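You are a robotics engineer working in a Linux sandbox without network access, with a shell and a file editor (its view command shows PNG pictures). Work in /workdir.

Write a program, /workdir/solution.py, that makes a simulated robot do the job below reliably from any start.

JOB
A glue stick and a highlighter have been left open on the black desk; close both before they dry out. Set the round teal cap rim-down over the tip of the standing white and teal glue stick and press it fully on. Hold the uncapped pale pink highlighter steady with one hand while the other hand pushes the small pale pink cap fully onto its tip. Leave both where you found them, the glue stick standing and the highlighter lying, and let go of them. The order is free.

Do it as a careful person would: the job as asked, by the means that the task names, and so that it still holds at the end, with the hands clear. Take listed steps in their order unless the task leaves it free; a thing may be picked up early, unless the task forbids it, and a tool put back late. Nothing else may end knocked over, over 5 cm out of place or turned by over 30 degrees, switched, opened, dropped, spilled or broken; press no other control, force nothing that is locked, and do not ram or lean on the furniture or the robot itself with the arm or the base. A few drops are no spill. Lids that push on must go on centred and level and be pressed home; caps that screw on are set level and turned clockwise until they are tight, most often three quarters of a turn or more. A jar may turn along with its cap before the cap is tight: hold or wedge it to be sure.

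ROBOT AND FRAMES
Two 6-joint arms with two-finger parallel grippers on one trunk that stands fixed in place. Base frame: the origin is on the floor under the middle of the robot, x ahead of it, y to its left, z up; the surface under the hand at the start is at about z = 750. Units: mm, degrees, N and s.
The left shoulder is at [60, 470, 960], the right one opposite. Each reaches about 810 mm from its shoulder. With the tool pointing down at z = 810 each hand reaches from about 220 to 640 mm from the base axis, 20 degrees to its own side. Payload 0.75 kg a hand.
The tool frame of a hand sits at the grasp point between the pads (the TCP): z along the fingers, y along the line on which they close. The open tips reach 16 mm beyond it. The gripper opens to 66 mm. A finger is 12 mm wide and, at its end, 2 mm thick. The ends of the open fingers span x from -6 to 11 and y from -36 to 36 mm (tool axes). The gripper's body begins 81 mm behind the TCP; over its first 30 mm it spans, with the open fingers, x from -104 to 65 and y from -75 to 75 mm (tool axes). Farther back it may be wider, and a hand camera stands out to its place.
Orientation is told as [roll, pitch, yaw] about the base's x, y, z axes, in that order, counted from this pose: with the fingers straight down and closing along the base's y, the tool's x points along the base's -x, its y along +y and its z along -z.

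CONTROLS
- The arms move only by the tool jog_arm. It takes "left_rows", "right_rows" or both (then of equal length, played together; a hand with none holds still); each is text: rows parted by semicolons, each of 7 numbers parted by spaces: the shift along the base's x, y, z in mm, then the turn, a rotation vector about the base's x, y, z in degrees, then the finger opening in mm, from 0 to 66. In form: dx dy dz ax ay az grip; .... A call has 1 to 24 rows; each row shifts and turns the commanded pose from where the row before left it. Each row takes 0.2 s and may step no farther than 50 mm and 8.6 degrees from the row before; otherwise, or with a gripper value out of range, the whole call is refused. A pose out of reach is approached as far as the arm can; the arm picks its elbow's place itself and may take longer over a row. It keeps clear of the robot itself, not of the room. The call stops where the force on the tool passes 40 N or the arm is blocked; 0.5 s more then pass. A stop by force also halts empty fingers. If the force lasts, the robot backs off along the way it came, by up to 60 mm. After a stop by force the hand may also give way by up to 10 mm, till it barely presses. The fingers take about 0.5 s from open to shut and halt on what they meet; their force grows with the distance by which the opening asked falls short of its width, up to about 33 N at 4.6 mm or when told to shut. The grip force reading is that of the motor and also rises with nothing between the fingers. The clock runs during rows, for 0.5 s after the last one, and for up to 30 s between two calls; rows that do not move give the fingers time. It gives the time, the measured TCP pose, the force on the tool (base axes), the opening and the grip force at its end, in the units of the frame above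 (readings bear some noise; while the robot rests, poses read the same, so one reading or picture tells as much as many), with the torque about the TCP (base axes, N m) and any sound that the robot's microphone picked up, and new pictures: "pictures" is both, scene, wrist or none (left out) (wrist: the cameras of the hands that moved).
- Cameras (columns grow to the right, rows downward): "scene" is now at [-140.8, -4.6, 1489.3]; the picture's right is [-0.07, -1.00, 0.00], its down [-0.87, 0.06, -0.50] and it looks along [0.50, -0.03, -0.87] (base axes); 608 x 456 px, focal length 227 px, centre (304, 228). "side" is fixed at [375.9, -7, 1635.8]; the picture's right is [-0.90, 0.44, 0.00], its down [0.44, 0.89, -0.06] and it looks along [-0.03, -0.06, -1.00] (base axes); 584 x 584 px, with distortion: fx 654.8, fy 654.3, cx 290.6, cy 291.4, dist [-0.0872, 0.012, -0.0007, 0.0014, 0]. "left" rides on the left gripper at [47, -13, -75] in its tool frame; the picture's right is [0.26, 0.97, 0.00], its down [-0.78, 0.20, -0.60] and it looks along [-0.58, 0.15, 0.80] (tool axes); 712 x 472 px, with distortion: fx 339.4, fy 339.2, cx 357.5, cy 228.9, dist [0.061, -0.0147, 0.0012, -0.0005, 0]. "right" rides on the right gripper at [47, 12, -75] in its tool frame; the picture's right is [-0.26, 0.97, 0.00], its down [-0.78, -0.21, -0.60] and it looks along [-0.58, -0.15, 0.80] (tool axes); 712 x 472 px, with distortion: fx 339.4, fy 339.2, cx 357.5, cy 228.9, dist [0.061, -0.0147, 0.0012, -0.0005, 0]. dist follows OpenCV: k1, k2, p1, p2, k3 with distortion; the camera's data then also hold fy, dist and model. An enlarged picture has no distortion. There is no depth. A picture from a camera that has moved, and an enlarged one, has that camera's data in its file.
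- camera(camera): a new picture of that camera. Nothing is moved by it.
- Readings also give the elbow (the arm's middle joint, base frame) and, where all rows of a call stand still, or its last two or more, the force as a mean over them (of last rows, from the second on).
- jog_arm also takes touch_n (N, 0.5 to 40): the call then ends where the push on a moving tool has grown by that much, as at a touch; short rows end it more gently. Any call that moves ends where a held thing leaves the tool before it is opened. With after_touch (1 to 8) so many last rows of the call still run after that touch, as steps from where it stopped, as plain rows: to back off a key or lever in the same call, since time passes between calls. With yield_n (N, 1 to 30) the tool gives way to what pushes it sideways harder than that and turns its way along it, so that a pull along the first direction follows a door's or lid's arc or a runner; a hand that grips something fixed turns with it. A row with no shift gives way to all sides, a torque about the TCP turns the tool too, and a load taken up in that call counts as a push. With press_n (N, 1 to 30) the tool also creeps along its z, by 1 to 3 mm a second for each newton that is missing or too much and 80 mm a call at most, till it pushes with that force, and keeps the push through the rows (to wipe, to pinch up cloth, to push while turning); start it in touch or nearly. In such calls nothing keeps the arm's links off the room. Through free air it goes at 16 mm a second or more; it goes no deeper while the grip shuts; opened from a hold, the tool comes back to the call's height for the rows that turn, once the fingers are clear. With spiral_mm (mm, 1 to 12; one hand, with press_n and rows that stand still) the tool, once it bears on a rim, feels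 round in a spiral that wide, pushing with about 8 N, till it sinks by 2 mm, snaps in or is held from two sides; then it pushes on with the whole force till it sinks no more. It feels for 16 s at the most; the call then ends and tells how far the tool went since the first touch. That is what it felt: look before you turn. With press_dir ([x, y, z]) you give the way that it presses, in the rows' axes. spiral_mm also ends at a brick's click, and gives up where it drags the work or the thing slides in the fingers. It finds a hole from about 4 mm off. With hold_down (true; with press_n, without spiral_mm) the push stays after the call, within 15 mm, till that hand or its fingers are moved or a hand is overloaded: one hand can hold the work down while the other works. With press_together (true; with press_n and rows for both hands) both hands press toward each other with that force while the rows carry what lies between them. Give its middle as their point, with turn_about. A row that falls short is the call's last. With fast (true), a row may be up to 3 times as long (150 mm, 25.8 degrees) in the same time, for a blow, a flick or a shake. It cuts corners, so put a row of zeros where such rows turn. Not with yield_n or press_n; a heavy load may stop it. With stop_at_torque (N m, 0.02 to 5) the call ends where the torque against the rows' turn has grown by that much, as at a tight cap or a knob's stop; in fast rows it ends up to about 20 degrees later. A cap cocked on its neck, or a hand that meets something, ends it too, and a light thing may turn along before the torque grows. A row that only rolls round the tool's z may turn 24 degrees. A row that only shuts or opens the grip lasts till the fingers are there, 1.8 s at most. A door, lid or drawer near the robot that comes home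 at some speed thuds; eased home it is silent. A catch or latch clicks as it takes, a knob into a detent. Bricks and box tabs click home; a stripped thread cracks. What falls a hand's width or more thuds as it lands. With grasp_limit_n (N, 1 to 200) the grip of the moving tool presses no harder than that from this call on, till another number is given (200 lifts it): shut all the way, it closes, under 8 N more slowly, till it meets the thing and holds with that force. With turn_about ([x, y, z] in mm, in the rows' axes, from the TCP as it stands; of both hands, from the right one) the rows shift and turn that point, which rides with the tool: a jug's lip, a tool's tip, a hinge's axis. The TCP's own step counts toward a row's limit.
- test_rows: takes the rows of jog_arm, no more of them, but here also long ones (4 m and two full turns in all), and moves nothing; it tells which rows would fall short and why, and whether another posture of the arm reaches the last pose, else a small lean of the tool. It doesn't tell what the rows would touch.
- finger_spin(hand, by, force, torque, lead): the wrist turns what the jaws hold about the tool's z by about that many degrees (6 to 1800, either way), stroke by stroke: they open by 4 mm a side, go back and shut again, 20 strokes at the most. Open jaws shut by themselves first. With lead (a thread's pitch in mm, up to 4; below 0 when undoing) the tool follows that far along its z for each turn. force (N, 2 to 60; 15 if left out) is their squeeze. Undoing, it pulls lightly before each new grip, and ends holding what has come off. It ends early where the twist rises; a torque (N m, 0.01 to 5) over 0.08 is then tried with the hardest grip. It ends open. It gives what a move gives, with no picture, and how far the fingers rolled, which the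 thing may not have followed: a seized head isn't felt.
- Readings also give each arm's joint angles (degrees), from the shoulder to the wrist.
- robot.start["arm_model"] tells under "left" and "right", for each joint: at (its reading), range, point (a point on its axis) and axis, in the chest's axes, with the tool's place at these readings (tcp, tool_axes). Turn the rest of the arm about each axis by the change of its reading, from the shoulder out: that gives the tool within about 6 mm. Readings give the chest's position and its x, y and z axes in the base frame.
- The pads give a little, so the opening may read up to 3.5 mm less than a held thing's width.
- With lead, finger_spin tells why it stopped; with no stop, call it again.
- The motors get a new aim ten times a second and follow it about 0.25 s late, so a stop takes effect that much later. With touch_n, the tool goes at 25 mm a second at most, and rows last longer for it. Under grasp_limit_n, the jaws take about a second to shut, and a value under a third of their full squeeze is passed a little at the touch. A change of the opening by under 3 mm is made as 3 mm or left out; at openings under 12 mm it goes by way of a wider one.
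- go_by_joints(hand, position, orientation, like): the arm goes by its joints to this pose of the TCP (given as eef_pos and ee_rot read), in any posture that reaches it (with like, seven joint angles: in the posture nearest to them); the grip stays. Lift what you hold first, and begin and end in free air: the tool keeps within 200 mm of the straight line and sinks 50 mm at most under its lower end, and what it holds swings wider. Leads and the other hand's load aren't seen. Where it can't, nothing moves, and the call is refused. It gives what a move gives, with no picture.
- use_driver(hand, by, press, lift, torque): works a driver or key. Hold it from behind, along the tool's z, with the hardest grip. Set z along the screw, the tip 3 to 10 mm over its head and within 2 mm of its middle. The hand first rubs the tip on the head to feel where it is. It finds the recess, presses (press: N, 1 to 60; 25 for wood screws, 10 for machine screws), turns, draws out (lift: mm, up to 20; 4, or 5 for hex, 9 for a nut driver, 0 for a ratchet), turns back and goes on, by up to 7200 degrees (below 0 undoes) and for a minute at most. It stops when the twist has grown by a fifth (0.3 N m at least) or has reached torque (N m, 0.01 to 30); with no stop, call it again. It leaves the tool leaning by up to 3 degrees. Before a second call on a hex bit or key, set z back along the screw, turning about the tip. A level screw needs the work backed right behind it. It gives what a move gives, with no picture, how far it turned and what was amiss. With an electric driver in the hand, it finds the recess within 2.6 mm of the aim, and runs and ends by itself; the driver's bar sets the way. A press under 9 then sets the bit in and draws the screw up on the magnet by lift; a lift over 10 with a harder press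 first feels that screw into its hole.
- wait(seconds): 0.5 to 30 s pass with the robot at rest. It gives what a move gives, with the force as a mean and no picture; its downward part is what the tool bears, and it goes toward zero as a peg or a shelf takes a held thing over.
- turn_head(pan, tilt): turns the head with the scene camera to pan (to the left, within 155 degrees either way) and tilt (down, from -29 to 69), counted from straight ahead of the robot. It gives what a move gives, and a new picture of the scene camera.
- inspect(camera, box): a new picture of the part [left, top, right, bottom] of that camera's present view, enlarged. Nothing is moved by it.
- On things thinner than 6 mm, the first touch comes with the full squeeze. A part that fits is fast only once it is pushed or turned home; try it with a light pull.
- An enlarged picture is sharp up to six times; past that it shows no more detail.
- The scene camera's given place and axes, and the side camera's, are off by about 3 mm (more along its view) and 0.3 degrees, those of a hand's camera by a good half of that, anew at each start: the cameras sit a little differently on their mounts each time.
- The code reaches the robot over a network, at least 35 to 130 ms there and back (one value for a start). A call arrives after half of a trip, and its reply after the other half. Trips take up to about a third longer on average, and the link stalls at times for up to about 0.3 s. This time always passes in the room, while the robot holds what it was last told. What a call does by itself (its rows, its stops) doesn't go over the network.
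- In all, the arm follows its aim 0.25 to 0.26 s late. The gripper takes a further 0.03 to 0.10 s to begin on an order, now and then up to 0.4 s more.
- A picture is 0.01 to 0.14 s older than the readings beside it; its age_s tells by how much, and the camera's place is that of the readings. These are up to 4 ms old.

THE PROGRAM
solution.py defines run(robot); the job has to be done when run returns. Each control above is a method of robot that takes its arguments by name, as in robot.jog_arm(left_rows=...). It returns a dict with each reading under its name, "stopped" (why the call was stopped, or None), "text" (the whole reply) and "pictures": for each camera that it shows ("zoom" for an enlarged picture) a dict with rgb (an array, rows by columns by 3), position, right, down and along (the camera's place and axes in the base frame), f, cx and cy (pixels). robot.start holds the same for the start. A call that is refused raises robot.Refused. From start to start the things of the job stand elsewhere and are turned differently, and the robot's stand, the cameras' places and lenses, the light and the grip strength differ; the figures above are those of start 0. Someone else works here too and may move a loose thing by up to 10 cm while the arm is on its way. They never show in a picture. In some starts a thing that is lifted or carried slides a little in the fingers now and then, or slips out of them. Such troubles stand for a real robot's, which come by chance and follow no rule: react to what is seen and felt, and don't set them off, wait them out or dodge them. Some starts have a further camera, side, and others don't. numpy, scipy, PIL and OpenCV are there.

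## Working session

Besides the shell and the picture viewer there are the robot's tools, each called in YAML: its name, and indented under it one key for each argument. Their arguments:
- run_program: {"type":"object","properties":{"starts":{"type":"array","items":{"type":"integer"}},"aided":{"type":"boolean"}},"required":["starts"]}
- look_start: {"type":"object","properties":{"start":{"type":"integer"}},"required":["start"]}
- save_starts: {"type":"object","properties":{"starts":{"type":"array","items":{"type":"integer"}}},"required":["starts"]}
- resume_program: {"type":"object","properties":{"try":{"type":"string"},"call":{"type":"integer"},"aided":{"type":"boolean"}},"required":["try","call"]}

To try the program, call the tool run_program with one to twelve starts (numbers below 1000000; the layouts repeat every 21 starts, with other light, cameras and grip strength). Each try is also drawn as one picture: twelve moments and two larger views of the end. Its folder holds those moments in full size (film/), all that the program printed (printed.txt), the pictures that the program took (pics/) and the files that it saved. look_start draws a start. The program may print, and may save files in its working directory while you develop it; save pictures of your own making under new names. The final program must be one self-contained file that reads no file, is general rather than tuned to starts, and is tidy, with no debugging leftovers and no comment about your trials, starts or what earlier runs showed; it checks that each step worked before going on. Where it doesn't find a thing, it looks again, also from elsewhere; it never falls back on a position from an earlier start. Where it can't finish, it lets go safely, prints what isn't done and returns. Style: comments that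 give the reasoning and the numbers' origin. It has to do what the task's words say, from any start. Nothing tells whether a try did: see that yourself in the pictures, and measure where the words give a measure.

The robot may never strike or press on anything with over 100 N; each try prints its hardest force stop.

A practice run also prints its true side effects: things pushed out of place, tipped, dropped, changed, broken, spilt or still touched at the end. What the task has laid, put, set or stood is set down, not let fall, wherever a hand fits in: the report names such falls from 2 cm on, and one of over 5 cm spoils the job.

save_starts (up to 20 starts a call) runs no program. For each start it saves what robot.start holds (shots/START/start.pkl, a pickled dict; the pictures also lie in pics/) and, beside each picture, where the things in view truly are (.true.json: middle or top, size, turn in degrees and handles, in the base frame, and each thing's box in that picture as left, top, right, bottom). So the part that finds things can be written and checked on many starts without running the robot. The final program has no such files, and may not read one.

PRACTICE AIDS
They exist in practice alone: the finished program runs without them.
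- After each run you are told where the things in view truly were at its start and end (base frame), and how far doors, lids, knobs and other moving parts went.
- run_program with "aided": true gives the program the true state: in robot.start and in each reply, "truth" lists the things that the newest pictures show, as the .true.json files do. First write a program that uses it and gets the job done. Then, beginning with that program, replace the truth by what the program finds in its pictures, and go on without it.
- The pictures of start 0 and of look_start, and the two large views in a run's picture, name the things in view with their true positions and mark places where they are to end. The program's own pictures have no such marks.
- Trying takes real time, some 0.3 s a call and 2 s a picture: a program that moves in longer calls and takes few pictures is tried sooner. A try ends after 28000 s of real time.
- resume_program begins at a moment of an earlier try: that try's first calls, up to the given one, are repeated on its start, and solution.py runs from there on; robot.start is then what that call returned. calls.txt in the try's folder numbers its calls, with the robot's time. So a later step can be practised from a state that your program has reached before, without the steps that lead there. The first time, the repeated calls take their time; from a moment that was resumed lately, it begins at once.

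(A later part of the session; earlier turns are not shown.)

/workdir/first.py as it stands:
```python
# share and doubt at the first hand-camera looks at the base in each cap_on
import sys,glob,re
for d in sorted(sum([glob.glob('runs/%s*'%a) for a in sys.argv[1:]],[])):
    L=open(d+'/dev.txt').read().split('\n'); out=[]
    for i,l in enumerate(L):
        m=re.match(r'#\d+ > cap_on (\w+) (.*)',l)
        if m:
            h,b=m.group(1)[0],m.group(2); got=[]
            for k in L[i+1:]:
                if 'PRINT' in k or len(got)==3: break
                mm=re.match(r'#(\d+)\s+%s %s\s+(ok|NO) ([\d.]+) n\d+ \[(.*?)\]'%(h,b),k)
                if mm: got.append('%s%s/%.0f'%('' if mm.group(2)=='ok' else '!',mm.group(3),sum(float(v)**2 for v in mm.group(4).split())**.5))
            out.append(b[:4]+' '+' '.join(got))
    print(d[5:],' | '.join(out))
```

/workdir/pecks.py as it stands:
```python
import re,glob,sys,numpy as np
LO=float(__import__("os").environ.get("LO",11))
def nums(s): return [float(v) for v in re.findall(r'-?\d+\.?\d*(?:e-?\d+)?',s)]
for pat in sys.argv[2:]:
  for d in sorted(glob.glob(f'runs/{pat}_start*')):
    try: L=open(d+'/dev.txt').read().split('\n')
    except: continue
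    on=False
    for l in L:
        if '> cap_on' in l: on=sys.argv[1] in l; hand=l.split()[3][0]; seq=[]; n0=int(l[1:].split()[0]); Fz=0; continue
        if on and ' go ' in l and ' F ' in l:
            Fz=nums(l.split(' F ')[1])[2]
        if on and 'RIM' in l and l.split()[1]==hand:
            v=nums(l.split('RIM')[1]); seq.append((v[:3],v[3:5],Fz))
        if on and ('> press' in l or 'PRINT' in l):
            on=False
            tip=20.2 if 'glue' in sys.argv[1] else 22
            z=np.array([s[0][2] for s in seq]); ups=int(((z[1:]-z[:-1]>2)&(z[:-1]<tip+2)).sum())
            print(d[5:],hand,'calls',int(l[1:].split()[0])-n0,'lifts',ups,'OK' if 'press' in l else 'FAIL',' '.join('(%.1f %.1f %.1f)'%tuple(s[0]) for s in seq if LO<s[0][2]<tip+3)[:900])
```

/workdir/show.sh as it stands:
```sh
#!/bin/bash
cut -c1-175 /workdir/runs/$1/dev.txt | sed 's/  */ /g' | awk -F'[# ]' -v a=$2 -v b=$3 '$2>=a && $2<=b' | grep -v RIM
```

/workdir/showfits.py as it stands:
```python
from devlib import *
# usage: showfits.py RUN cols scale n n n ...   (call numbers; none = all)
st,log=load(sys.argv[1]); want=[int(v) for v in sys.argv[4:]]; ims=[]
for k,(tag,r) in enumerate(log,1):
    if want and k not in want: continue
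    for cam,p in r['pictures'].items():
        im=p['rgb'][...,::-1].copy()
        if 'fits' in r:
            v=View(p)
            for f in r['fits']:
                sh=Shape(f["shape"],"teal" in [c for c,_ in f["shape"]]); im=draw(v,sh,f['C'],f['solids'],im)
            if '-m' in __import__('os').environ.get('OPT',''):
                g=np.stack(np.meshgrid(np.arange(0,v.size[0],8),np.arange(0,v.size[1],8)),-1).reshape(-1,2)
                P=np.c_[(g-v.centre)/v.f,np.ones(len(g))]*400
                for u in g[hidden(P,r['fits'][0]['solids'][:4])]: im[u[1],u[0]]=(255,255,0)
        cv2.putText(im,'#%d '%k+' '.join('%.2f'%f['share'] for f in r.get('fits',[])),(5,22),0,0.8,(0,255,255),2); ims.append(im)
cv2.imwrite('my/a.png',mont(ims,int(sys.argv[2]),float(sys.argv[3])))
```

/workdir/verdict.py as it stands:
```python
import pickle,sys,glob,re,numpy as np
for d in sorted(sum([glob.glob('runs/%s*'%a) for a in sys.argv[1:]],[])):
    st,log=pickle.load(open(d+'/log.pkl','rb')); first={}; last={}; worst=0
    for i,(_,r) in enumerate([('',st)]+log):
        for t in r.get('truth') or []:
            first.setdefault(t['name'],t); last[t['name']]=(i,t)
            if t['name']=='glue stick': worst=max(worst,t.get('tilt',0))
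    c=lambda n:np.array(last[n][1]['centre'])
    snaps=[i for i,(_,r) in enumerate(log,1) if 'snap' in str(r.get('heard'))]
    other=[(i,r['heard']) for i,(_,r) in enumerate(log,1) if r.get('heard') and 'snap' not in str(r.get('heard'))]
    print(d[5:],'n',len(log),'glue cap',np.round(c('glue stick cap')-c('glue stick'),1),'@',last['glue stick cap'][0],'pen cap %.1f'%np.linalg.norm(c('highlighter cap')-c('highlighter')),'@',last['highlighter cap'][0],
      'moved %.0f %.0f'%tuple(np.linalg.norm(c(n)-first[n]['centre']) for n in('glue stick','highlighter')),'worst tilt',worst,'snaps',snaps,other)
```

run_program:
  starts: [81,83,84,69,66,73,86,87,88,89]
  aided: true

```text
start 81: the program ran to its end; ended at 194 s after 203 calls; force stops 0; side effects: none; picture: runs/042_start81/film.png
truly, at the start (base frame, mm): glue stick middle [375.0, 18.0, 791.0], turned -151.0 degrees; highlighter middle [364.0, -116.0, 756.0], turned -45.0 degrees; highlighter cap middle [417.0, -106.0, 768.0], turned -135.0 degrees; bead bracelet middle [556.0, -236.0, 755.0], turned -135.0 degrees; glue stick cap middle [523.0, 43.0, 767.0], turned -135.0 degrees; review notepad middle [479.0, -340.0, 752.0], turned -134.0 degrees; flower ruler middle [548.0, -302.0, 751.0], turned -134.0 degrees; reading sticker middle [610.0, -193.0, 750.0], turned -135.0 degrees; bouquet sticker middle [608.0, -277.0, 750.0], turned -135.0 degrees; blossom note pack middle [662.0, -140.0, 751.0], turned -135.0 degrees; library card sticker middle [648.0, -238.0, 750.0], turned -135.0 degrees; chilli sticker sheet middle [402.0, -430.0, 750.0], its own corners [[381.0, -324.0, 750.0], [295.0, -413.0, 751.0], [424.0, -537.0, 750.0], [510.0, -448.0, 750.0]], 100% lying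 open; dark rose sticker middle [576.0, -384.0, 750.0], turned -135.0 degrees; cushion sticker middle [547.0, -422.0, 750.0], turned -135.0 degrees; coffee sticker middle [705.0, -181.0, 751.0], turned -135.0 degrees; tube cap middle [387.0, -492.0, 764.0], turned 42.0 degrees
truly, at the end (base frame, mm): glue stick middle [376.0, 19.0, 791.0], turned -151.0 degrees; highlighter middle [367.0, -113.0, 756.0], turned -45.0 degrees; chilli sticker sheet middle [402.0, -430.0, 750.0], its own corners [[381.0, -324.0, 750.0], [295.0, -413.0, 751.0], [424.0, -537.0, 750.0], [510.0, -448.0, 750.0]], 100% lying open; tube cap middle [387.0, -492.0, 764.0], turned 42.0 degrees; review notepad middle [479.0, -340.0, 752.0], turned -134.0 degrees; eye patch sachet middle [307.0, -498.0, 754.0], turned -130.0 degrees; hand cream tube middle [424.0, -534.0, 760.0], turned 42.0 degrees; flower ruler middle [548.0, -302.0, 751.0], turned -134.0 degrees; face mask sachet middle [251.0, -568.0, 751.0], turned -133.0 degrees; cushion sticker middle [547.0, -422.0, 750.0], turned -135.0 degrees; glue stick cap middle [376.0, 19.0, 830.0], turned -148.0 degrees; bead bracelet middle [556.0, -236.0, 755.0], turned -135.0 degrees; lip mask sachet middle [394.0, -584.0, 752.0], turned -134.0 degrees; dark rose sticker middle [576.0, -384.0, 750.0], turned -135.0 degrees; highlighter cap middle [418.0, -62.0, 756.0], turned -29.0 degrees; tweezer arm middle [574.0, -479.0, 754.0], turned to -0.0 degrees (shut 0.0, open 3.0)
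truly, parts that move: tweezer arm turns from 0 (shut) to 3 (open) degrees: -0 at the start, -0 to -0 on the way, -0 at the end
real 372s cpu 58s

start 83: the program ran to its end; ended at 343 s after 351 calls; force stops 0; side effects: none; picture: runs/042_start83/film.png
truly, at the start (base frame, mm): glue stick middle [439.0, 67.0, 791.0], turned 56.0 degrees; highlighter middle [364.0, -116.0, 756.0], turned -45.0 degrees; highlighter cap middle [417.0, -106.0, 768.0], turned -135.0 degrees; glue stick cap middle [523.0, 42.0, 767.0], turned -135.0 degrees; bead bracelet middle [556.0, -236.0, 755.0], turned -135.0 degrees; review notepad middle [478.0, -340.0, 752.0], turned -134.0 degrees; reading sticker middle [610.0, -194.0, 750.0], turned -135.0 degrees; flower ruler middle [548.0, -302.0, 751.0], turned -134.0 degrees; blossom note pack middle [662.0, -140.0, 751.0], turned -135.0 degrees; bouquet sticker middle [608.0, -277.0, 750.0], turned -135.0 degrees; library card sticker middle [648.0, -239.0, 750.0], turned -135.0 degrees; chilli sticker sheet middle [402.0, -430.0, 750.0], its own corners [[381.0, -324.0, 750.0], [295.0, -413.0, 751.0], [424.0, -537.0, 750.0], [510.0, -448.0, 750.0]], 100% lying open
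truly, at the end (base frame, mm): glue stick middle [439.0, 67.0, 791.0], turned 55.0 degrees; highlighter middle [365.0, -116.0, 756.0], turned -45.0 degrees; chilli sticker sheet middle [402.0, -430.0, 750.0], its own corners [[381.0, -324.0, 750.0], [295.0, -413.0, 751.0], [424.0, -537.0, 750.0], [510.0, -448.0, 750.0]], 100% lying open; review notepad middle [478.0, -340.0, 752.0], turned -134.0 degrees; tube cap middle [387.0, -492.0, 764.0], turned 42.0 degrees; eye patch sachet middle [307.0, -498.0, 754.0], turned -130.0 degrees; glue stick cap middle [439.0, 67.0, 830.0], turned -64.0 degrees; hand cream tube middle [424.0, -534.0, 760.0], turned 42.0 degrees; flower ruler middle [548.0, -302.0, 751.0], turned -134.0 degrees; bead bracelet middle [556.0, -236.0, 755.0], turned -135.0 degrees; cushion sticker middle [547.0, -422.0, 750.0], turned -135.0 degrees; face mask sachet middle [251.0, -568.0, 751.0], turned -133.0 degrees; highlighter cap middle [415.0, -65.0, 756.0], turned 135.0 degrees; dark rose sticker middle [576.0, -384.0, 750.0], turned -135.0 degrees; lip mask sachet middle [394.0, -584.0, 752.0], turned -134.0 degrees; bouquet sticker middle [608.0, -277.0, 750.0], turned -135.0 degrees
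truly, parts that move: ink pad lid turns from 0 (shut) to 180 (open) degrees: 180 at the start, 180 to 180 on the way, 180 at the end
#45 Beginning anew: the glue stick is not where it was.
#201 Beginning anew: the highlighter slipped out of the right hand.
real 637s cpu 92s

start 84: the program ran to its end; ended at 297 s after 319 calls; force stops 0; side effects: none; picture: runs/042_start84/film.png
truly, at the start (base frame, mm): glue stick middle [494.0, -74.0, 791.0], turned 92.0 degrees; highlighter middle [364.0, -116.0, 756.0], turned -45.0 degrees; glue stick cap middle [523.0, 42.0, 767.0], turned -135.0 degrees; highlighter cap middle [417.0, -106.0, 768.0], turned -135.0 degrees; review notepad middle [478.0, -340.0, 752.0], turned -134.0 degrees; bead bracelet middle [556.0, -236.0, 755.0], turned -135.0 degrees; flower ruler middle [548.0, -302.0, 751.0], turned -134.0 degrees; chilli sticker sheet middle [402.0, -430.0, 750.0], its own corners [[381.0, -324.0, 750.0], [295.0, -413.0, 751.0], [424.0, -537.0, 750.0], [510.0, -448.0, 750.0]], 100% lying open; bouquet sticker middle [608.0, -277.0, 750.0], turned -135.0 degrees; reading sticker middle [610.0, -194.0, 750.0], turned -135.0 degrees; tube cap middle [387.0, -492.0, 764.0], turned 42.0 degrees; dark rose sticker middle [576.0, -384.0, 750.0], turned -135.0 degrees; cushion sticker middle [547.0, -422.0, 750.0], turned -135.0 degrees; library card sticker middle [648.0, -239.0, 750.0], turned -135.0 degrees; eye patch sachet middle [307.0, -498.0, 754.0], turned -130.0 degrees; hand cream tube middle [424.0, -534.0, 760.0], turned 42.0 degrees
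truly, at the end (base frame, mm): glue stick middle [492.0, -73.0, 791.0], turned 87.0 degrees; highlighter middle [366.0, -116.0, 756.0], turned -45.0 degrees; chilli sticker sheet middle [402.0, -430.0, 750.0], its own corners [[381.0, -324.0, 750.0], [295.0, -413.0, 751.0], [424.0, -537.0, 750.0], [510.0, -448.0, 750.0]], 100% lying open; tube cap middle [387.0, -492.0, 764.0], turned 42.0 degrees; review notepad middle [478.0, -340.0, 752.0], turned -134.0 degrees; eye patch sachet middle [307.0, -498.0, 754.0], turned -130.0 degrees; hand cream tube middle [424.0, -534.0, 760.0], turned 42.0 degrees; flower ruler middle [548.0, -302.0, 751.0], turned -134.0 degrees; glue stick cap middle [492.0, -73.0, 830.0], turned 177.0 degrees; face mask sachet middle [251.0, -568.0, 751.0], turned -133.0 degrees; cushion sticker middle [547.0, -422.0, 750.0], turned -135.0 degrees; bead bracelet middle [556.0, -236.0, 755.0], turned -135.0 degrees; dark rose sticker middle [576.0, -384.0, 750.0], turned -135.0 degrees; lip mask sachet middle [394.0, -584.0, 752.0], turned -134.0 degrees; highlighter cap middle [416.0, -65.0, 756.0], turned 135.0 degrees; tweezer arm middle [574.0, -479.0, 754.0], turned to -0.0 degrees (shut 0.0, open 3.0)
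truly, parts that move: tweezer arm turns from 0 (shut) to 3 (open) degrees: -0 at the start, -0 to -0 on the way, -0 at the end; ink pad lid turns from 0 (shut) to 180 (open) degrees: 180 at the start, 180 to 180 on the way, 180 at the end
#158 Beginning anew: the highlighter slipped out of the right hand.
real 574s cpu 79s

start 69: the program ran to its end; ended at 271 s after 252 calls; force stops 0; side effects: none; picture: runs/042_start69/film.png
truly, at the start (base frame, mm): glue stick middle [324.0, -20.0, 791.0], turned -61.0 degrees; highlighter middle [294.0, -116.0, 756.0], turned -45.0 degrees; glue stick cap middle [453.0, 42.0, 767.0], turned -135.0 degrees; highlighter cap middle [346.0, -106.0, 768.0], turned -135.0 degrees; blossom note pack middle [591.0, -140.0, 751.0], turned -135.0 degrees; torn sticker middle [649.0, -51.0, 750.0], turned -123.0 degrees; reading sticker middle [539.0, -194.0, 750.0], turned -135.0 degrees; bead bracelet middle [485.0, -236.0, 755.0], turned -135.0 degrees; review notepad middle [408.0, -340.0, 752.0], turned -134.0 degrees; flower ruler middle [477.0, -302.0, 751.0], turned -134.0 degrees; box lid middle [764.0, 7.0, 847.0], turned -135.0 degrees
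truly, at the end (base frame, mm): glue stick middle [322.0, -19.0, 791.0], turned -62.0 degrees; highlighter middle [295.0, -115.0, 756.0], turned -45.0 degrees; review notepad middle [408.0, -340.0, 752.0], turned -134.0 degrees; chilli sticker sheet middle [332.0, -430.0, 750.0], its own corners [[310.0, -324.0, 750.0], [224.0, -413.0, 751.0], [353.0, -537.0, 750.0], [439.0, -448.0, 750.0]], 100% lying open; tube cap middle [316.0, -492.0, 764.0], turned 42.0 degrees; eye patch sachet middle [237.0, -498.0, 754.0], turned -130.0 degrees; flower ruler middle [477.0, -302.0, 751.0], turned -134.0 degrees; hand cream tube middle [353.0, -534.0, 760.0], turned 42.0 degrees; cushion sticker middle [476.0, -422.0, 750.0], turned -135.0 degrees; bead bracelet middle [485.0, -236.0, 755.0], turned -135.0 degrees; dark rose sticker middle [505.0, -384.0, 750.0], turned -135.0 degrees; bouquet sticker middle [537.0, -277.0, 750.0], turned -135.0 degrees; glue stick cap middle [322.0, -19.0, 830.0], turned -151.0 degrees; tweezer arm middle [503.0, -479.0, 754.0], turned to -0.0 degrees (shut 0.0, open 3.0); tweezers middle [504.0, -484.0, 751.0], turned -42.0 degrees; lip mask sachet middle [323.0, -584.0, 752.0], turned -134.0 degrees
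truly, parts that move: tweezer arm turns from 0 (shut) to 3 (open) degrees: -0 at the start, -0 to -0 on the way, -0 at the end; ink pad lid turns from 0 (shut) to 180 (open) degrees: 180 at the start, 180 to 180 on the way, 180 at the end
real 524s cpu 90s

start 66: the program ran to its end; ended at 200 s after 200 calls; force stops 0; side effects: none; picture: runs/042_start66/film.png
truly, at the start (base frame, mm): glue stick middle [465.0, -106.0, 791.0], turned 4.0 degrees; highlighter middle [329.0, -152.0, 756.0], turned -45.0 degrees; highlighter cap middle [382.0, -141.0, 768.0], turned -135.0 degrees; bead bracelet middle [520.0, -271.0, 755.0], turned -135.0 degrees; glue stick cap middle [488.0, 7.0, 767.0], turned -135.0 degrees; review notepad middle [443.0, -376.0, 752.0], turned -134.0 degrees; flower ruler middle [513.0, -337.0, 751.0], turned -134.0 degrees; reading sticker middle [574.0, -229.0, 750.0], turned -135.0 degrees; bouquet sticker middle [573.0, -312.0, 750.0], turned -135.0 degrees; chilli sticker sheet middle [367.0, -466.0, 750.0], its own corners [[345.0, -359.0, 750.0], [260.0, -448.0, 751.0], [389.0, -572.0, 750.0], [474.0, -483.0, 750.0]], 100% lying open; library card sticker middle [612.0, -274.0, 750.0], turned -135.0 degrees; blossom note pack middle [626.0, -175.0, 751.0], turned -135.0 degrees; dark rose sticker middle [540.0, -419.0, 750.0], turned -135.0 degrees; cushion sticker middle [511.0, -457.0, 750.0], turned -135.0 degrees; tube cap middle [351.0, -528.0, 764.0], turned 42.0 degrees; coffee sticker middle [669.0, -217.0, 751.0], turned -135.0 degrees
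truly, at the end (base frame, mm): glue stick middle [468.0, -105.0, 791.0], turned 4.0 degrees; highlighter middle [327.0, -149.0, 756.0], turned -45.0 degrees; review notepad middle [443.0, -376.0, 752.0], turned -134.0 degrees; chilli sticker sheet middle [367.0, -466.0, 750.0], its own corners [[345.0, -359.0, 750.0], [260.0, -448.0, 751.0], [389.0, -572.0, 750.0], [474.0, -483.0, 750.0]], 100% lying open; tube cap middle [351.0, -528.0, 764.0], turned 42.0 degrees; glue stick cap middle [468.0, -105.0, 830.0], turned -137.0 degrees; eye patch sachet middle [272.0, -534.0, 754.0], turned -130.0 degrees; flower ruler middle [513.0, -337.0, 751.0], turned -134.0 degrees; bead bracelet middle [520.0, -271.0, 755.0], turned -135.0 degrees; highlighter cap middle [378.0, -99.0, 756.0], turned 131.0 degrees; hand cream tube middle [388.0, -570.0, 760.0], turned 42.0 degrees; cushion sticker middle [511.0, -457.0, 750.0], turned -135.0 degrees; dark rose sticker middle [540.0, -419.0, 750.0], turned -135.0 degrees; bouquet sticker middle [573.0, -312.0, 750.0], turned -135.0 degrees; reading sticker middle [574.0, -229.0, 750.0], turned -135.0 degrees; face mask sachet middle [216.0, -604.0, 751.0], turned -133.0 degrees
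truly, parts that move: ink pad lid turns from 0 (shut) to 180 (open) degrees: 180 at the start, 180 to 180 on the way, 180 at the end
real 424s cpu 61s

start 73: the program ran to its end; ended at 357 s after 431 calls; force stops 0; side effects: none; picture: runs/042_start73/film.png
truly, at the start (base frame, mm): glue stick middle [393.0, 37.0, 791.0], turned -98.0 degrees; highlighter middle [364.0, -116.0, 756.0], turned -45.0 degrees; highlighter cap middle [417.0, -106.0, 768.0], turned -135.0 degrees; glue stick cap middle [523.0, 42.0, 767.0], turned -135.0 degrees; bead bracelet middle [556.0, -236.0, 755.0], turned -135.0 degrees; review notepad middle [478.0, -340.0, 752.0], turned -134.0 degrees; flower ruler middle [548.0, -302.0, 751.0], turned -134.0 degrees; reading sticker middle [610.0, -194.0, 750.0], turned -135.0 degrees; chilli sticker sheet middle [402.0, -430.0, 750.0], its own corners [[381.0, -324.0, 750.0], [295.0, -413.0, 751.0], [424.0, -537.0, 750.0], [510.0, -448.0, 750.0]], 100% lying open; bouquet sticker middle [608.0, -277.0, 750.0], turned -135.0 degrees; blossom note pack middle [662.0, -140.0, 751.0], turned -135.0 degrees; library card sticker middle [648.0, -239.0, 750.0], turned -135.0 degrees
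truly, at the end (base frame, mm): glue stick middle [395.0, 37.0, 791.0], turned -98.0 degrees; highlighter middle [364.0, -115.0, 756.0], turned -135.0 degrees; chilli sticker sheet middle [402.0, -430.0, 750.0], its own corners [[381.0, -324.0, 750.0], [295.0, -413.0, 751.0], [424.0, -537.0, 750.0], [510.0, -448.0, 750.0]], 100% lying open; eye patch sachet middle [307.0, -498.0, 754.0], turned -130.0 degrees; tube cap middle [387.0, -492.0, 764.0], turned 42.0 degrees; review notepad middle [478.0, -340.0, 752.0], turned -134.0 degrees; hand cream tube middle [424.0, -534.0, 760.0], turned 42.0 degrees; face mask sachet middle [251.0, -568.0, 751.0], turned -133.0 degrees; glue stick cap middle [395.0, 37.0, 830.0], turned -134.0 degrees; flower ruler middle [548.0, -302.0, 751.0], turned -134.0 degrees; cushion sticker middle [547.0, -422.0, 750.0], turned -135.0 degrees; bead bracelet middle [556.0, -236.0, 755.0], turned -135.0 degrees; lip mask sachet middle [394.0, -584.0, 752.0], turned -134.0 degrees; dark rose sticker middle [576.0, -384.0, 750.0], turned -135.0 degrees; highlighter cap middle [415.0, -64.0, 756.0], turned -32.0 degrees; index tab pack middle [522.0, -556.0, 751.0], turned -136.0 degrees
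truly, parts that move: tweezer arm turns from 0 (shut) to 3 (open) degrees: -0 at the start, -0 to -0 on the way, -0 at the end; ink pad lid turns from 0 (shut) to 180 (open) degrees: 180 at the start, 180 to 180 on the way, 180 at the end
#276 Beginning anew: the highlighter slipped out of the right hand.
real 687s cpu 88s

start 86: the program ran to its end; ended at 1146 s after 1336 calls; force stops 0; side effects: none; picture: runs/042_start86/film.png
truly, at the start (base frame, mm): glue stick middle [570.0, -66.0, 791.0], turned -123.0 degrees; highlighter middle [364.0, -116.0, 756.0], turned -45.0 degrees; highlighter cap middle [417.0, -106.0, 768.0], turned -135.0 degrees; glue stick cap middle [523.0, 42.0, 767.0], turned -135.0 degrees; review notepad middle [478.0, -340.0, 752.0], turned -134.0 degrees; bead bracelet middle [556.0, -236.0, 755.0], turned -135.0 degrees; flower ruler middle [548.0, -302.0, 751.0], turned -134.0 degrees; chilli sticker sheet middle [402.0, -430.0, 750.0], its own corners [[381.0, -324.0, 750.0], [295.0, -413.0, 751.0], [424.0, -537.0, 750.0], [510.0, -448.0, 750.0]], 100% lying open; reading sticker middle [610.0, -194.0, 750.0], turned -135.0 degrees; bouquet sticker middle [608.0, -277.0, 750.0], turned -135.0 degrees; blossom note pack middle [662.0, -140.0, 751.0], turned -135.0 degrees; tube cap middle [387.0, -492.0, 764.0], turned 42.0 degrees; library card sticker middle [648.0, -239.0, 750.0], turned -135.0 degrees; dark rose sticker middle [576.0, -384.0, 750.0], turned -135.0 degrees; eye patch sachet middle [307.0, -498.0, 754.0], turned -130.0 degrees; cushion sticker middle [547.0, -422.0, 750.0], turned -135.0 degrees
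truly, at the end (base frame, mm): glue stick middle [572.0, -64.0, 791.0], turned -124.0 degrees; highlighter middle [364.0, -116.0, 756.0], turned -45.0 degrees; chilli sticker sheet middle [402.0, -430.0, 750.0], its own corners [[381.0, -324.0, 750.0], [295.0, -413.0, 751.0], [424.0, -537.0, 750.0], [510.0, -448.0, 750.0]], 100% lying open; tube cap middle [387.0, -492.0, 764.0], turned 42.0 degrees; eye patch sachet middle [307.0, -498.0, 754.0], turned -130.0 degrees; review notepad middle [478.0, -340.0, 752.0], turned -134.0 degrees; hand cream tube middle [424.0, -534.0, 760.0], turned 42.0 degrees; flower ruler middle [548.0, -302.0, 751.0], turned -134.0 degrees; face mask sachet middle [251.0, -568.0, 751.0], turned -133.0 degrees; cushion sticker middle [547.0, -422.0, 750.0], turned -135.0 degrees; bead bracelet middle [556.0, -236.0, 755.0], turned -135.0 degrees; lip mask sachet middle [394.0, -584.0, 752.0], turned -134.0 degrees; dark rose sticker middle [576.0, -384.0, 750.0], turned -135.0 degrees; index tab pack middle [522.0, -556.0, 751.0], turned -136.0 degrees; tweezer arm middle [574.0, -479.0, 754.0], turned to -0.0 degrees (shut 0.0, open 3.0); bouquet sticker middle [608.0, -277.0, 750.0], turned -135.0 degrees
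truly, parts that move: tweezer arm turns from 0 (shut) to 3 (open) degrees: -0 at the start, -0 to -0 on the way, -0 at the end
#426 Beginning anew: the teal cap does not go onto the glue stick.
#611 Beginning anew: the glue stick has been moved.
#669 Beginning anew: the glue stick has been moved.
#731 Beginning anew: the glue stick has been moved.
#797 Beginning anew: the glue stick has been moved.
#862 Beginning anew: the glue stick has been moved.
#923 Beginning anew: the glue stick has been moved.
#987 Beginning anew: the glue stick has been moved.
#1050 Beginning anew: the glue stick has been moved.
#1117 Beginning anew: the glue stick has been moved.
#1175 Beginning anew: the glue stick has been moved.
#1183 While letting go: the glue stick has been moved.
#1240 Beginning anew: the glue stick has been moved.
#1248 While letting go: the glue stick has been moved.
#1301 Beginning anew: the glue stick has been moved.
#1309 While letting go: the glue stick has been moved.
#1336 Not done: the highlighter is not closed.
real 1808s cpu 273s

start 87: the program ran to its end; ended at 223 s after 219 calls; force stops 0; side effects: none; picture: runs/042_start87/film.png
truly, at the start (base frame, mm): glue stick middle [465.0, -106.0, 791.0], turned 4.0 degrees; highlighter middle [329.0, -152.0, 756.0], turned -45.0 degrees; glue stick cap middle [488.0, 7.0, 767.0], turned -135.0 degrees; highlighter cap middle [382.0, -141.0, 768.0], turned -135.0 degrees; bead bracelet middle [520.0, -271.0, 755.0], turned -135.0 degrees; review notepad middle [443.0, -376.0, 752.0], turned -134.0 degrees; flower ruler middle [513.0, -337.0, 751.0], turned -134.0 degrees; reading sticker middle [574.0, -229.0, 750.0], turned -135.0 degrees; bouquet sticker middle [573.0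, -312.0, 750.0], turned -135.0 degrees; chilli sticker sheet middle [367.0, -466.0, 750.0], its own corners [[345.0, -359.0, 750.0], [260.0, -448.0, 751.0], [389.0, -572.0, 750.0], [474.0, -483.0, 750.0]], 100% lying open; library card sticker middle [613.0, -274.0, 750.0], turned -135.0 degrees; blossom note pack middle [627.0, -175.0, 751.0], turned -135.0 degrees; dark rose sticker middle [540.0, -419.0, 750.0], turned -135.0 degrees; cushion sticker middle [511.0, -457.0, 750.0], turned -135.0 degrees; tube cap middle [351.0, -527.0, 764.0], turned 42.0 degrees; torn sticker middle [684.0, -86.0, 750.0], turned -123.0 degrees
truly, at the end (base frame, mm): glue stick middle [467.0, -105.0, 791.0], turned 5.0 degrees; highlighter middle [331.0, -148.0, 756.0], turned -45.0 degrees; review notepad middle [443.0, -376.0, 752.0], turned -134.0 degrees; chilli sticker sheet middle [367.0, -466.0, 750.0], its own corners [[345.0, -359.0, 750.0], [260.0, -448.0, 751.0], [389.0, -572.0, 750.0], [474.0, -483.0, 750.0]], 100% lying open; tube cap middle [351.0, -527.0, 764.0], turned 42.0 degrees; eye patch sachet middle [272.0, -534.0, 754.0], turned -130.0 degrees; glue stick cap middle [467.0, -105.0, 830.0], turned -134.0 degrees; flower ruler middle [513.0, -337.0, 751.0], turned -134.0 degrees; bead bracelet middle [520.0, -271.0, 755.0], turned -135.0 degrees; highlighter cap middle [382.0, -98.0, 756.0], turned 135.0 degrees; hand cream tube middle [388.0, -569.0, 760.0], turned 42.0 degrees; cushion sticker middle [511.0, -457.0, 750.0], turned -135.0 degrees; dark rose sticker middle [540.0, -419.0, 750.0], turned -135.0 degrees; bouquet sticker middle [573.0, -312.0, 750.0], turned -135.0 degrees; face mask sachet middle [216.0, -604.0, 751.0], turned -133.0 degrees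; reading sticker middle [574.0, -229.0, 750.0], turned -135.0 degrees
truly, parts that move: ink pad lid turns from 0 (shut) to 180 (open) degrees: 180 at the start, 180 to 180 on the way, 180 at the end
real 439s cpu 63s

start 88: the program ran to its end; ended at 260 s after 252 calls; force stops 0; side effects: none; picture: runs/042_start88/film.png
truly, at the start (base frame, mm): glue stick middle [418.0, 16.0, 791.0], turned 37.0 degrees; highlighter middle [364.0, -116.0, 756.0], turned -45.0 degrees; glue stick cap middle [523.0, 42.0, 767.0], turned -135.0 degrees; highlighter cap middle [417.0, -106.0, 768.0], turned -135.0 degrees; bead bracelet middle [556.0, -236.0, 755.0], turned -135.0 degrees; review notepad middle [478.0, -340.0, 752.0], turned -134.0 degrees
truly, at the end (base frame, mm): glue stick middle [417.0, 16.0, 791.0], turned 37.0 degrees; highlighter middle [363.0, -116.0, 756.0], turned -45.0 degrees; chilli sticker sheet middle [402.0, -430.0, 750.0], its own corners [[381.0, -324.0, 750.0], [295.0, -413.0, 751.0], [424.0, -537.0, 750.0], [510.0, -448.0, 750.0]], 100% lying open; tube cap middle [387.0, -492.0, 764.0], turned 42.0 degrees; review notepad middle [478.0, -340.0, 752.0], turned -134.0 degrees; eye patch sachet middle [307.0, -498.0, 754.0], turned -130.0 degrees; hand cream tube middle [424.0, -534.0, 760.0], turned 42.0 degrees; flower ruler middle [548.0, -302.0, 751.0], turned -134.0 degrees; face mask sachet middle [251.0, -568.0, 751.0], turned -133.0 degrees; cushion sticker middle [547.0, -422.0, 750.0], turned -135.0 degrees; bead bracelet middle [556.0, -236.0, 755.0], turned -135.0 degrees; dark rose sticker middle [576.0, -384.0, 750.0], turned -135.0 degrees; highlighter cap middle [414.0, -65.0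, 756.0], turned -47.0 degrees; lip mask sachet middle [394.0, -584.0, 752.0], turned -134.0 degrees; glue stick cap middle [417.0, 16.0, 830.0], turned -102.0 degrees; bouquet sticker middle [608.0, -277.0, 750.0], turned -135.0 degrees
real 517s cpu 87s

start 89: the program ran to its end; ended at 280 s after 282 calls; force stops 0; side effects: none; picture: runs/042_start89/film.png
truly, at the start (base frame, mm): glue stick middle [469.0, 9.0, 791.0], turned 88.0 degrees; highlighter middle [329.0, -81.0, 756.0], turned -45.0 degrees; glue stick cap middle [488.0, 78.0, 767.0], turned -135.0 degrees; highlighter cap middle [382.0, -71.0, 768.0], turned -135.0 degrees; review notepad middle [443.0, -305.0, 752.0], turned -134.0 degrees; bead bracelet middle [520.0, -200.0, 755.0], turned -135.0 degrees; flower ruler middle [513.0, -266.0, 751.0], turned -134.0 degrees; reading sticker middle [574.0, -158.0, 750.0], turned -135.0 degrees; chilli sticker sheet middle [367.0, -395.0, 750.0], its own corners [[345.0, -289.0, 750.0], [260.0, -377.0, 751.0], [389.0, -501.0, 750.0], [474.0, -413.0, 750.0]], 100% lying open; bouquet sticker middle [573.0, -241.0, 750.0], turned -135.0 degrees; library card sticker middle [613.0, -203.0, 750.0], turned -135.0 degrees; blossom note pack middle [626.0, -104.0, 751.0], turned -135.0 degrees; dark rose sticker middle [540.0, -349.0, 750.0], turned -135.0 degrees; tube cap middle [351.0, -457.0, 764.0], turned 42.0 degrees; cushion sticker middle [511.0, -387.0, 750.0], turned -135.0 degrees; eye patch sachet middle [272.0, -463.0, 754.0], turned -130.0 degrees
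truly, at the end (base frame, mm): glue stick middle [470.0, 8.0, 791.0], turned 90.0 degrees; highlighter middle [330.0, -78.0, 756.0], turned -45.0 degrees; chilli sticker sheet middle [367.0, -395.0, 750.0], its own corners [[345.0, -289.0, 750.0], [260.0, -377.0, 751.0], [389.0, -501.0, 750.0], [474.0, -413.0, 750.0]], 100% lying open; tube cap middle [351.0, -457.0, 764.0], turned 42.0 degrees; eye patch sachet middle [272.0, -463.0, 754.0], turned -130.0 degrees; review notepad middle [443.0, -305.0, 752.0], turned -134.0 degrees; hand cream tube middle [388.0, -499.0, 760.0], turned 42.0 degrees; face mask sachet middle [216.0, -533.0, 751.0], turned -133.0 degrees; cushion sticker middle [511.0, -387.0, 750.0], turned -135.0 degrees; flower ruler middle [513.0, -266.0, 751.0], turned -134.0 degrees; lip mask sachet middle [359.0, -549.0, 752.0], turned -134.0 degrees; dark rose sticker middle [540.0, -349.0, 750.0], turned -135.0 degrees; bead bracelet middle [520.0, -200.0, 755.0], turned -135.0 degrees; index tab pack middle [487.0, -520.0, 751.0], turned -136.0 degrees; tweezer arm middle [538.0, -443.0, 754.0], turned to -0.0 degrees (shut 0.0, open 3.0); tweezers middle [540.0, -449.0, 751.0], turned -42.0 degrees
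truly, parts that move: tweezer arm turns from 0 (shut) to 3 (open) degrees: -0 at the start, -0 to -0 on the way, -0 at the end; ink pad lid turns from 0 (shut) to 180 (open) degrees: 180 at the start, 180 to 180 on the way, 180 at the end
#126 Beginning anew: the highlighter slipped out of the right hand.
real 537s cpu 71s
```

```bash
cd /workdir; python3 verdict.py 042; python3 first.py 042; python3 pecks.py glue 042 | cut -c1-50; ./show.sh 042_start86 560 612 | grep -v " go \|swung" | cut -c1-150
```

```text
042_start66 n 200 glue cap [ 0.  0. 39.] @ 200 pen cap 71.4 @ 200 moved 3 4 worst tilt 1 snaps [61, 170] []
042_start69 n 252 glue cap [ 0.  0. 39.] @ 252 pen cap 71.4 @ 252 moved 2 1 worst tilt 1 snaps [70, 221] []
042_start73 n 431 glue cap [ 0.  0. 39.] @ 431 pen cap 72.1 @ 431 moved 2 1 worst tilt 4 snaps [219, 401] []
042_start81 n 203 glue cap [ 0.  0. 39.] @ 203 pen cap 72.1 @ 203 moved 1 4 worst tilt 1 snaps [66, 171] []
042_start83 n 351 glue cap [ 0.  0. 39.] @ 351 pen cap 71.4 @ 351 moved 0 1 worst tilt 2 snaps [142, 321] []
042_start84 n 319 glue cap [ 0.  0. 39.] @ 319 pen cap 71.4 @ 319 moved 2 2 worst tilt 2 snaps [100, 288] []
042_start86 n 1336 glue cap [ 0.  0. 39.] @ 1329 pen cap 174.4 @ 1329 moved 3 0 worst tilt 3 snaps [565] []
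042_start87 n 219 glue cap [ 0.  0. 39.] @ 219 pen cap 71.4 @ 219 moved 2 4 worst tilt 1 snaps [70, 186] []
042_start88 n 252 glue cap [ 0.  0. 39.] @ 252 pen cap 72.1 @ 252 moved 1 1 worst tilt 1 snaps [63, 222] []
042_start89 n 282 glue cap [ 0.  0. 39.] @ 277 pen cap 70.7 @ 277 moved 1 3 worst tilt 2 snaps [70, 253] []
042_start66 glue 0.82/4 0.80/0 0.86/1 | high 0.85/10 0.93/2 0.92/2
042_start69 glue 0.90/4 0.94/1 0.95/1 | high 0.92/2 0.90/6 0.93/2
042_start73 glue 0.92/1 0.96/1 0.95/0 | high 0.81/7 0.82/4 0.80/2
042_start81 glue 0.95/4 0.96/0 0.95/1 | high 0.97/9 0.97/3 0.97/1
042_start83 glue !0.00/0 !0.00/0 !0.00/0 | glue 0.78/13 0.72/2 0.73/1 | high 0.92/11 0.92/4 0.89/2
042_start84 glue 0.91/12 0.91/1 0.87/1 | high 0.85/15 0.86/3 0.87/1
042_start86 glue 0.94/1 0.93/1 0.90/0 | glue 0.92/7 0.90/1 0.91/0
042_start87 glue 0.85/3 0.86/1 0.87/0 | high 0.94/8 0.93/1 0.90/2
042_start88 glue 0.92/5 0.93/1 0.93/0 | high 0.92/3 0.94/3 0.91/2
042_start89 glue 0.95/3 0.96/1 0.96/0 | high 0.95/2 0.97/3 0.97/2
042_start66 r calls 27 lifts 0 OK (-0.6 -0.2 20.4)
042_start69 l calls 32 lifts 0 OK (-1.4 1.6 22.9) 
042_start73 l calls 181 lifts 10 OK (-0.7 -0.2 22.
042_start81 l calls 31 lifts 0 OK (0.2 0.7 21.2) (
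042_start83 r calls 15 lifts 0 FAIL 
042_start83 r calls 40 lifts 0 OK (0.3 -0.0 21.8) 
042_start84 l calls 54 lifts 2 OK (-0.0 0.1 22.4) 
042_start86 r calls 389 lifts 30 FAIL (-0.8 -0.6 1
042_start86 r calls 77 lifts 5 OK (0.4 1.5 22.1) (
042_start87 r calls 30 lifts 0 OK (-0.6 -0.5 21.2)
042_start88 l calls 31 lifts 0 OK (-0.0 0.4 21.6) 
042_start89 l calls 28 lifts 0 OK (-0.3 -0.3 22.6)
#560 r teal cap ok 0.89 n100 [ 0. 0.1 -0.3] [ -1.8 -12.8 2.1] doubt [0.1 0.2] err [-2.5 1.5 -0.3] tilt 1
#560 r glue stick ok 0.96 n100 [-0.1 -0. 0.1] [ 0.4 1.6 -0.5] doubt [0.6 0.4] err [-2.1 1.6 -0. ] tilt 0
#562 r teal cap ok 0.88 n100 [-0. 0.1 -0.3] [ 1.9 7.8 -1.5] doubt [0.1 0.2] err [-2.2 0.7 -0.8] tilt 1
#562 r glue stick ok 0.94 n100 [-0.3 -0.5 0.4] [-0.2 -1.9 0.3] doubt [1. 0.5] err [-2. 1.7 -0. ] tilt 0
#564 r teal cap ok 0.88 n100 [ 0. 0. -0.3] [ -1.8 -12.7 2.1] doubt [0.1 0.2] err [-2.4 1.6 -0.3] tilt 1
#564 r glue stick ok 0.96 n100 [ 0. -0. 0.1] [ 0.1 0.8 -0.2] doubt [0.9 0.5] err [-2. 1.7 -0. ] tilt 0
#565 !! snap None
#566 > let_go right
#567 r grip 45.269999999999996 gap 44.8 0.1
#568 > travel right
#571 > survey
#574 s glue stick ok 0.90 n100 [-0.3 0.1 0.1] [ 0.1 -0.6 -0.8] doubt [4.3 0.2] err [-1.1 1.3 7.4] tilt 0
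#575 AT highlighter 0.97 [-0.6 0.5 -2. ]
#575 AT highlighter 0.83 [-0.8 -0.4 23.9]
#576 s highlighter ok 0.97 n100 [ 1.1 1. -1.5] [-0.6 0. 0.2] doubt [10.2 10. ] err [-1.2 1. 0. ] tilt 90
#577 s pink cap ok 0.94 n100 [-0.5 2. -2. ] [-0.2 0.5 0.7] doubt [ 4.2 10. ] err [-1.3 1.4 -0.2] tilt 0
#577 > close_highlighter
#577 > pick left pink cap
#578 l grip 32.0 gap 31.9 0.1
#578 > travel left
#580 > watch
#581 s glue stick ok 0.89 n100 [-0.1 -0. 0.1] [-0. -4. -5.1] doubt [1.6 0.2] err [-0.8 1.3 7.4] tilt 0
#582 s highlighter ok 0.93 n100 [-0.1 -0.1 -0.7] [-0.4 -0.1 0.1] doubt [1.3 0.4] err [-1. 1. 0.] tilt 90
#583 s pink cap ok 0.77 n100 [ 0. -0.1 -0.2] [-0. 0.2 0.1] doubt [1.3 3.4] err [-1.3 1.4 -0.1] tilt 0
#585 l pink cap ok 0.99 n100 [18.6 -3.2 -0.6] [ 0.3 -2. 6.2] doubt [35.3 7.2] err [-1.3 1.4 -0.1] tilt 0
#590 l pink cap ok 0.98 n100 [ 0. -1.7 0.3] [ 0.3 0.5 -0.2] doubt [3.7 1.2] err [-1.3 1.4 -0.1] tilt 0
#593 l pink cap ok 0.98 n100 [-0.2 0.4 0.7] [ 0.3 0. -0. ] doubt [2.8 0.9] err [-1.2 1.3 -0.2] tilt 0
#597 l pink cap ok 0.89 n100 [-0.1 -0.1 0.5] [ 0.6 0.6 -0.1] doubt [3. 0.8] err [-1.1 1.1 -0.2] tilt 0
#600 l pink cap ok 0.95 n100 [-0.1 -0.1 0.2] [0.7 0. 0.1] doubt [1.4 0.7] err [-1. 1. -0.2] tilt 0
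#601 l grip 0 gap 10.9 33.0
#602 l pink cap ok 0.84 n100 [-1.5 0.1 -0.2] [ 0.4 -0.1 -0. ] doubt [2.2 2. ] err [-0.9 1.1 -0.1] tilt 0
#602 > stand_by left
#602 > travel left
#605 > pick right highlighter
#606 r grip 32.0 gap 31.9 0.1
#606 > travel right
#608 > watch
#609 s glue stick NO 0.00 n100 [ 0. -0.1 0. ] [-0. 0.4 0.4] doubt [1.5 0.2] err [-0.6 1. 7.4] tilt 0
#611 s glue stick ok 0.81 n100 [ 4.1 -0. 0. ] [-0. -0.3 -0.2] doubt [4.2 0.2] err [-25. 3.2 7.4] tilt 0
#611 PRINT Beginning anew: the glue stick has been moved.
#611 > recover
#611 > travel right
```

```bash
cd /workdir; for p in "83 201" "84 158" "73 276" "89 126"; do set -- $p; echo == $1; ./show.sh 042_start$1 $(($2-8)) $2 | cut -c1-150; done
```

```text
== 83
#193 r go [390.3 -88.2 796.9] err [-0.6 0.3 0.5 -0.1 -0. -0.1] F [3.2 3.9 4.5] gap 32.3 
#194 r highlighter ok 0.99 n100 [ 0.1 0. -0.4] [0.1 0.9 0.5] doubt [2.1 0.9] err [-3.1 -2.1 0. ] tilt 90
#195 r go [386.4 -92.2 768.3] err [-1.8 -1.1 -0.4 -0.2 0. 0.1] F [1.9 3.9 5.5] gap 32.3 
#196 r go [386.3 -92.3 767.7] err [-1.9 -1.1 -1. -0.2 0.1 0.1] F [-11.4 -10.8 5.7] gap 32.3 
#197 r go [386.6 -92.4 767.8] err [-1.6 -1.2 -0.9 0.1 0.5 -0.2] F [-16.7 -17.4 6. ] gap 32.3 
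#198 r highlighter ok 0.98 n100 [ 0. -0.8 -0.3] [ 0.1 -0.1 -0.1] doubt [1.9 0.8] err [-3.1 -2.1 0.1] tilt 90
#199 r grip 0 gap 10.9 27.9
#200 r highlighter ok 0.93 n100 [-3.6 0.5 0.4] [ 0.5 -0.6 0.7] doubt [2.9 2.1] err [-3.7 -0.6 0.2] tilt 90
#200 > bring right
#200 > travel right
#201 !! None stopped in row 5 (right hand): the held thing left the tool; the commanded pose is now the measured one
#201 PRINT Beginning anew: the highlighter slipped out of the right hand.
#201 > recover
== 84
#150 r go [387.1 -96.4 796.4] err [ 0. 0.8 -0.7 0.1 0.2 0.1] F [-9.3 -9.5 -2.3] gap 32.0 
#151 r highlighter ok 0.97 n100 [0. 0.1 0.2] [0.3 0.1 0.1] doubt [2.2 1. ] err [ 1.3 -2.8 0. ] tilt 90
#152 r go [390.5 -95.6 771.2] err [ 0.7 -1.3 1.8 -0. -0.2 -0.3] F [-12.5 -15.4 8.5] gap 32.0 
#153 r go [391.3 -93.9 771.5] err [ 1.5 0.4 2.1 0.1 -0.2 -0. ] F [-13.6 -18.1 8.3] gap 32.2 
#154 r go [391.2 -93.6 771.5] err [ 1.4 0.7 2.1 0.1 -0.2 0.1] F [ -8.5 -11.4 9.5] gap 32.4 
#155 r highlighter ok 0.95 n100 [ 0.1 0.2 -0. ] [0.1 0.2 0.2] doubt [1.9 0.9] err [ 1.3 -2.8 0. ] tilt 90
#156 r grip 0 gap 10.9 33.0
#157 r highlighter ok 0.95 n100 [-2.6 0.2 0.5] [-0.1 -0.1 0.8] doubt [2.8 2.1] err [ 0.5 -2.2 -0.2] tilt 90
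#157 > bring right
#157 > travel right
#158 !! None stopped in row 6 (right hand): the held thing left the tool; the commanded pose is now the measured one
#158 PRINT Beginning anew: the highlighter slipped out of the right hand.
#158 > recover
== 73
#268 r go [387. -90.2 795.9] err [-0.3 0.5 -1.2 0. 0.1 -0. ] F [-7.3 -7.7 4.9] gap 32.0 
#269 r highlighter ok 0.98 n100 [-0. -1.5 1. ] [0.1 0.2 0.1] doubt [2. 0.9] err [1.4 3.5 0. ] tilt 90
#270 r go [388.8 -90.9 768.3] err [-1.2 -2.9 -1.1 -0.1 0.4 -0.4] F [ -8.9 -10.4 4.8] gap 32.0 
#271 r go [390.1 -89.7 769.7] err [ 0.1 -1.6 0.3 0.2 0.1 -0.2] F [ -9.6 -10.9 5. ] gap 32.0 
#272 r go [391.6 -86.7 769.4] err [ 1.6 1.3 -0. 0.2 -0.3 0.3] F [-10.9 -14.4 3.2] gap 32.0 
#273 r highlighter ok 0.96 n100 [ 0.4 1.1 -0.5] [-0.2 0.2 0.2] doubt [1.9 0.8] err [1.4 3.5 0. ] tilt 90
#274 r grip 0 gap 10.8 33.0
#275 r highlighter ok 0.96 n100 [-1.1 0.1 0.2] [-0. 0.1 0.9] doubt [2.8 2.1] err [ 0.8 4.1 -0. ] tilt 90
#275 > bring right
#275 > travel right
#276 PRINT Beginning anew: the highlighter slipped out of the right hand.
#276 > recover
== 89
#118 r go [355.8 -51.2 769.1] err [ 0.5 2.2 -0.3 0.3 0. 0.1] F [10.3 13.3 -6. ] gap 32.0 
#119 r highlighter ok 0.94 n100 [-0.8 -0.7 0.8] [-0.1 0.4 0.5] doubt [1.9 0.8] err [1.6 3.3 0. ] tilt 90
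#120 r go [355.9 -51.5 770. ] err [ 0.5 2. 0.6 0.4 -0.4 0. ] F [12. 16.2 -7.2] gap 32.0 
#121 r go [357.2 -52.8 769.9] err [ 1.9 0.7 0.5 0.6 -0.1 -0.4] F [ 2.8 6. -6.9] gap 32.0 
#122 r go [355.8 -54.6 769.7] err [ 0.5 -1.1 0.3 -0.1 0.2 -0.4] F [-1.1 -3.5 -4.5] gap 32.0 
#123 r highlighter ok 0.92 n100 [0.3 0.2 0.7] [0.2 0. 0.1] doubt [1.3 0.7] err [1.6 3.3 0. ] tilt 90
#124 r grip 0 gap 11.0 24.7
#125 r highlighter ok 0.92 n100 [-0.8 0.3 0.4] [-0.1 -0.1 0.8] doubt [2.9 2.1] err [1.7 3.2 0. ] tilt 90
#125 > bring right
#125 > travel right
#126 !! None stopped in row 4 (right hand): the held thing left the tool; the commanded pose is now the measured one
#126 PRINT Beginning anew: the highlighter slipped out of the right hand.
#126 > recover
```

```bash
cd /workdir; cat picks.py; python3 picks.py highlighter 036 037 040 041 042 | cut -c1-190; python3 showfits.py 042_start86 3 0.6 581 609 610 611 667 669
```

```text
import re,glob,sys,numpy as np
def nums(s): return [float(v) for v in re.findall(r'-?\d+\.?\d*(?:e-?\d+)?',s)]
for pat in sys.argv[2:]:
  for d in sorted(glob.glob(f'runs/{pat}_start*')):
    try: L=open(d+'/dev.txt').read().split('\n')
    except: continue
    on=False
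    for l in L:
        if '> pick' in l: on=sys.argv[1] in l; seq=[]; continue
        if on and ' go ' in l:
            p=nums(l.split(' go ')[1])
            if p[2]-p[5]<782: seq.append('%.1f/%.0f'%(p[5],p[11]))
        if on and 'grip 0' in l:
            on=False; print(d[5:],' '.join(seq),'gap',l.split('gap')[1])
036_start63 1.2/10 gap  10.9 33.6
036_start64 3.5/11 3.6/17 3.6/16 2.5/20 2.4/24 2.4/25 gap  11.2 22.9
036_start65 -0.1/5 -0.3/3 -0.0/-2 gap  11.0 24.0
036_start66 1.3/12 1.3/18 1.2/18 gap  10.9 29.8
036_start66 1.8/12 1.7/16 gap  10.9 29.5
036_start66 0.8/9 0.7/9 gap  11.0 29.4
036_start67 -0.5/4 gap  10.8 33.3
036_start68 -2.3/4 -1.2/2 gap  10.8 27.1
036_start69 -0.1/7 -0.2/7 gap  10.9 30.3
036_start70 -1.3/6 -0.6/3 gap  11.0 30.8
036_start71 -0.4/7 -0.6/4 gap  10.9 25.8
036_start72 -1.2/5 gap  10.7 32.7
036_start73 -3.7/8 -1.8/-4 gap  10.8 32.7
036_start78 -0.0/5 gap  10.9 24.8
037_start55 -0.7/5 gap  10.8 32.9
037_start57 1.4/5 0.1/5 gap  10.7 32.0
037_start59 -3.6/5 -0.3/-2 0.0/-6 gap  10.9 33.0
037_start61 0.0/6 gap  10.9 30.0
037_start61 1.0/5 gap  10.9 29.3
037_start62 -3.7/5 -1.2/-0 gap  10.9 33.2
037_start62 -1.7/4 -3.4/3 -0.3/4 gap  10.9 33.4
037_start62 -0.7/6 gap  10.9 32.8
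037_start70 -3.0/6 -1.0/-5 -0.8/-7 gap  11.0 31.1
040_start72 -0.8/5 gap  10.9 33.1
040_start79 -0.6/5 gap  10.8 29.3
040_start80 -0.7/6 gap  10.8 32.1
040_start81 0.2/4 -0.3/4 gap  10.9 33.0
040_start82 -0.6/5 -0.7/2 gap  11.0 23.0
040_start83 -0.8/12 -0.6/14 gap  10.9 28.1
040_start84 1.8/8 gap  10.8 32.6
040_start85 -2.2/9 -1.8/5 gap  10.8 27.6
041_start70 -0.5/6 -0.6/3 gap  11.0 30.8
041_start72 -1.5/5 gap  10.9 33.1
041_start81 -0.0/4 -0.5/4 gap  10.9 32.7
041_start84 1.9/8 1.9/10 1.8/10 gap  10.9 33.0
041_start84 1.1/10 1.0/14 1.0/13 gap  10.8 32.7
041_start85 -2.4/8 -1.0/1 gap  10.8 28.0
042_start66 0.5/10 0.5/13 0.6/16 gap  10.9 29.7
042_start69 1.2/4 -0.4/5 gap  10.9 29.8
042_start73 -1.1/5 0.3/5 -0.0/3 gap  10.8 33.0
042_start73 -0.3/5 gap  10.8 33.4
042_start81 -1.6/5 gap  10.9 33.0
042_start83 -0.4/6 -1.0/6 -0.9/6 gap  10.9 27.9
042_start83 -0.9/9 -0.9/5 -0.9/6 gap  10.9 27.9
042_start84 1.8/8 2.1/8 2.1/10 gap  10.9 33.0
042_start84 1.5/10 gap  10.8 32.8
042_start87 0.3/6 gap  11.0 33.7
042_start88 0.2/7 gap  10.9 32.8
042_start89 -2.1/5 -1.0/5 -0.3/-6 0.6/-7 0.5/-7 0.3/-4 gap  11.0 24.7
042_start89 -1.3/5 -0.8/-5 -0.3/-6 0.5/-7 gap  11.0 24.9
```

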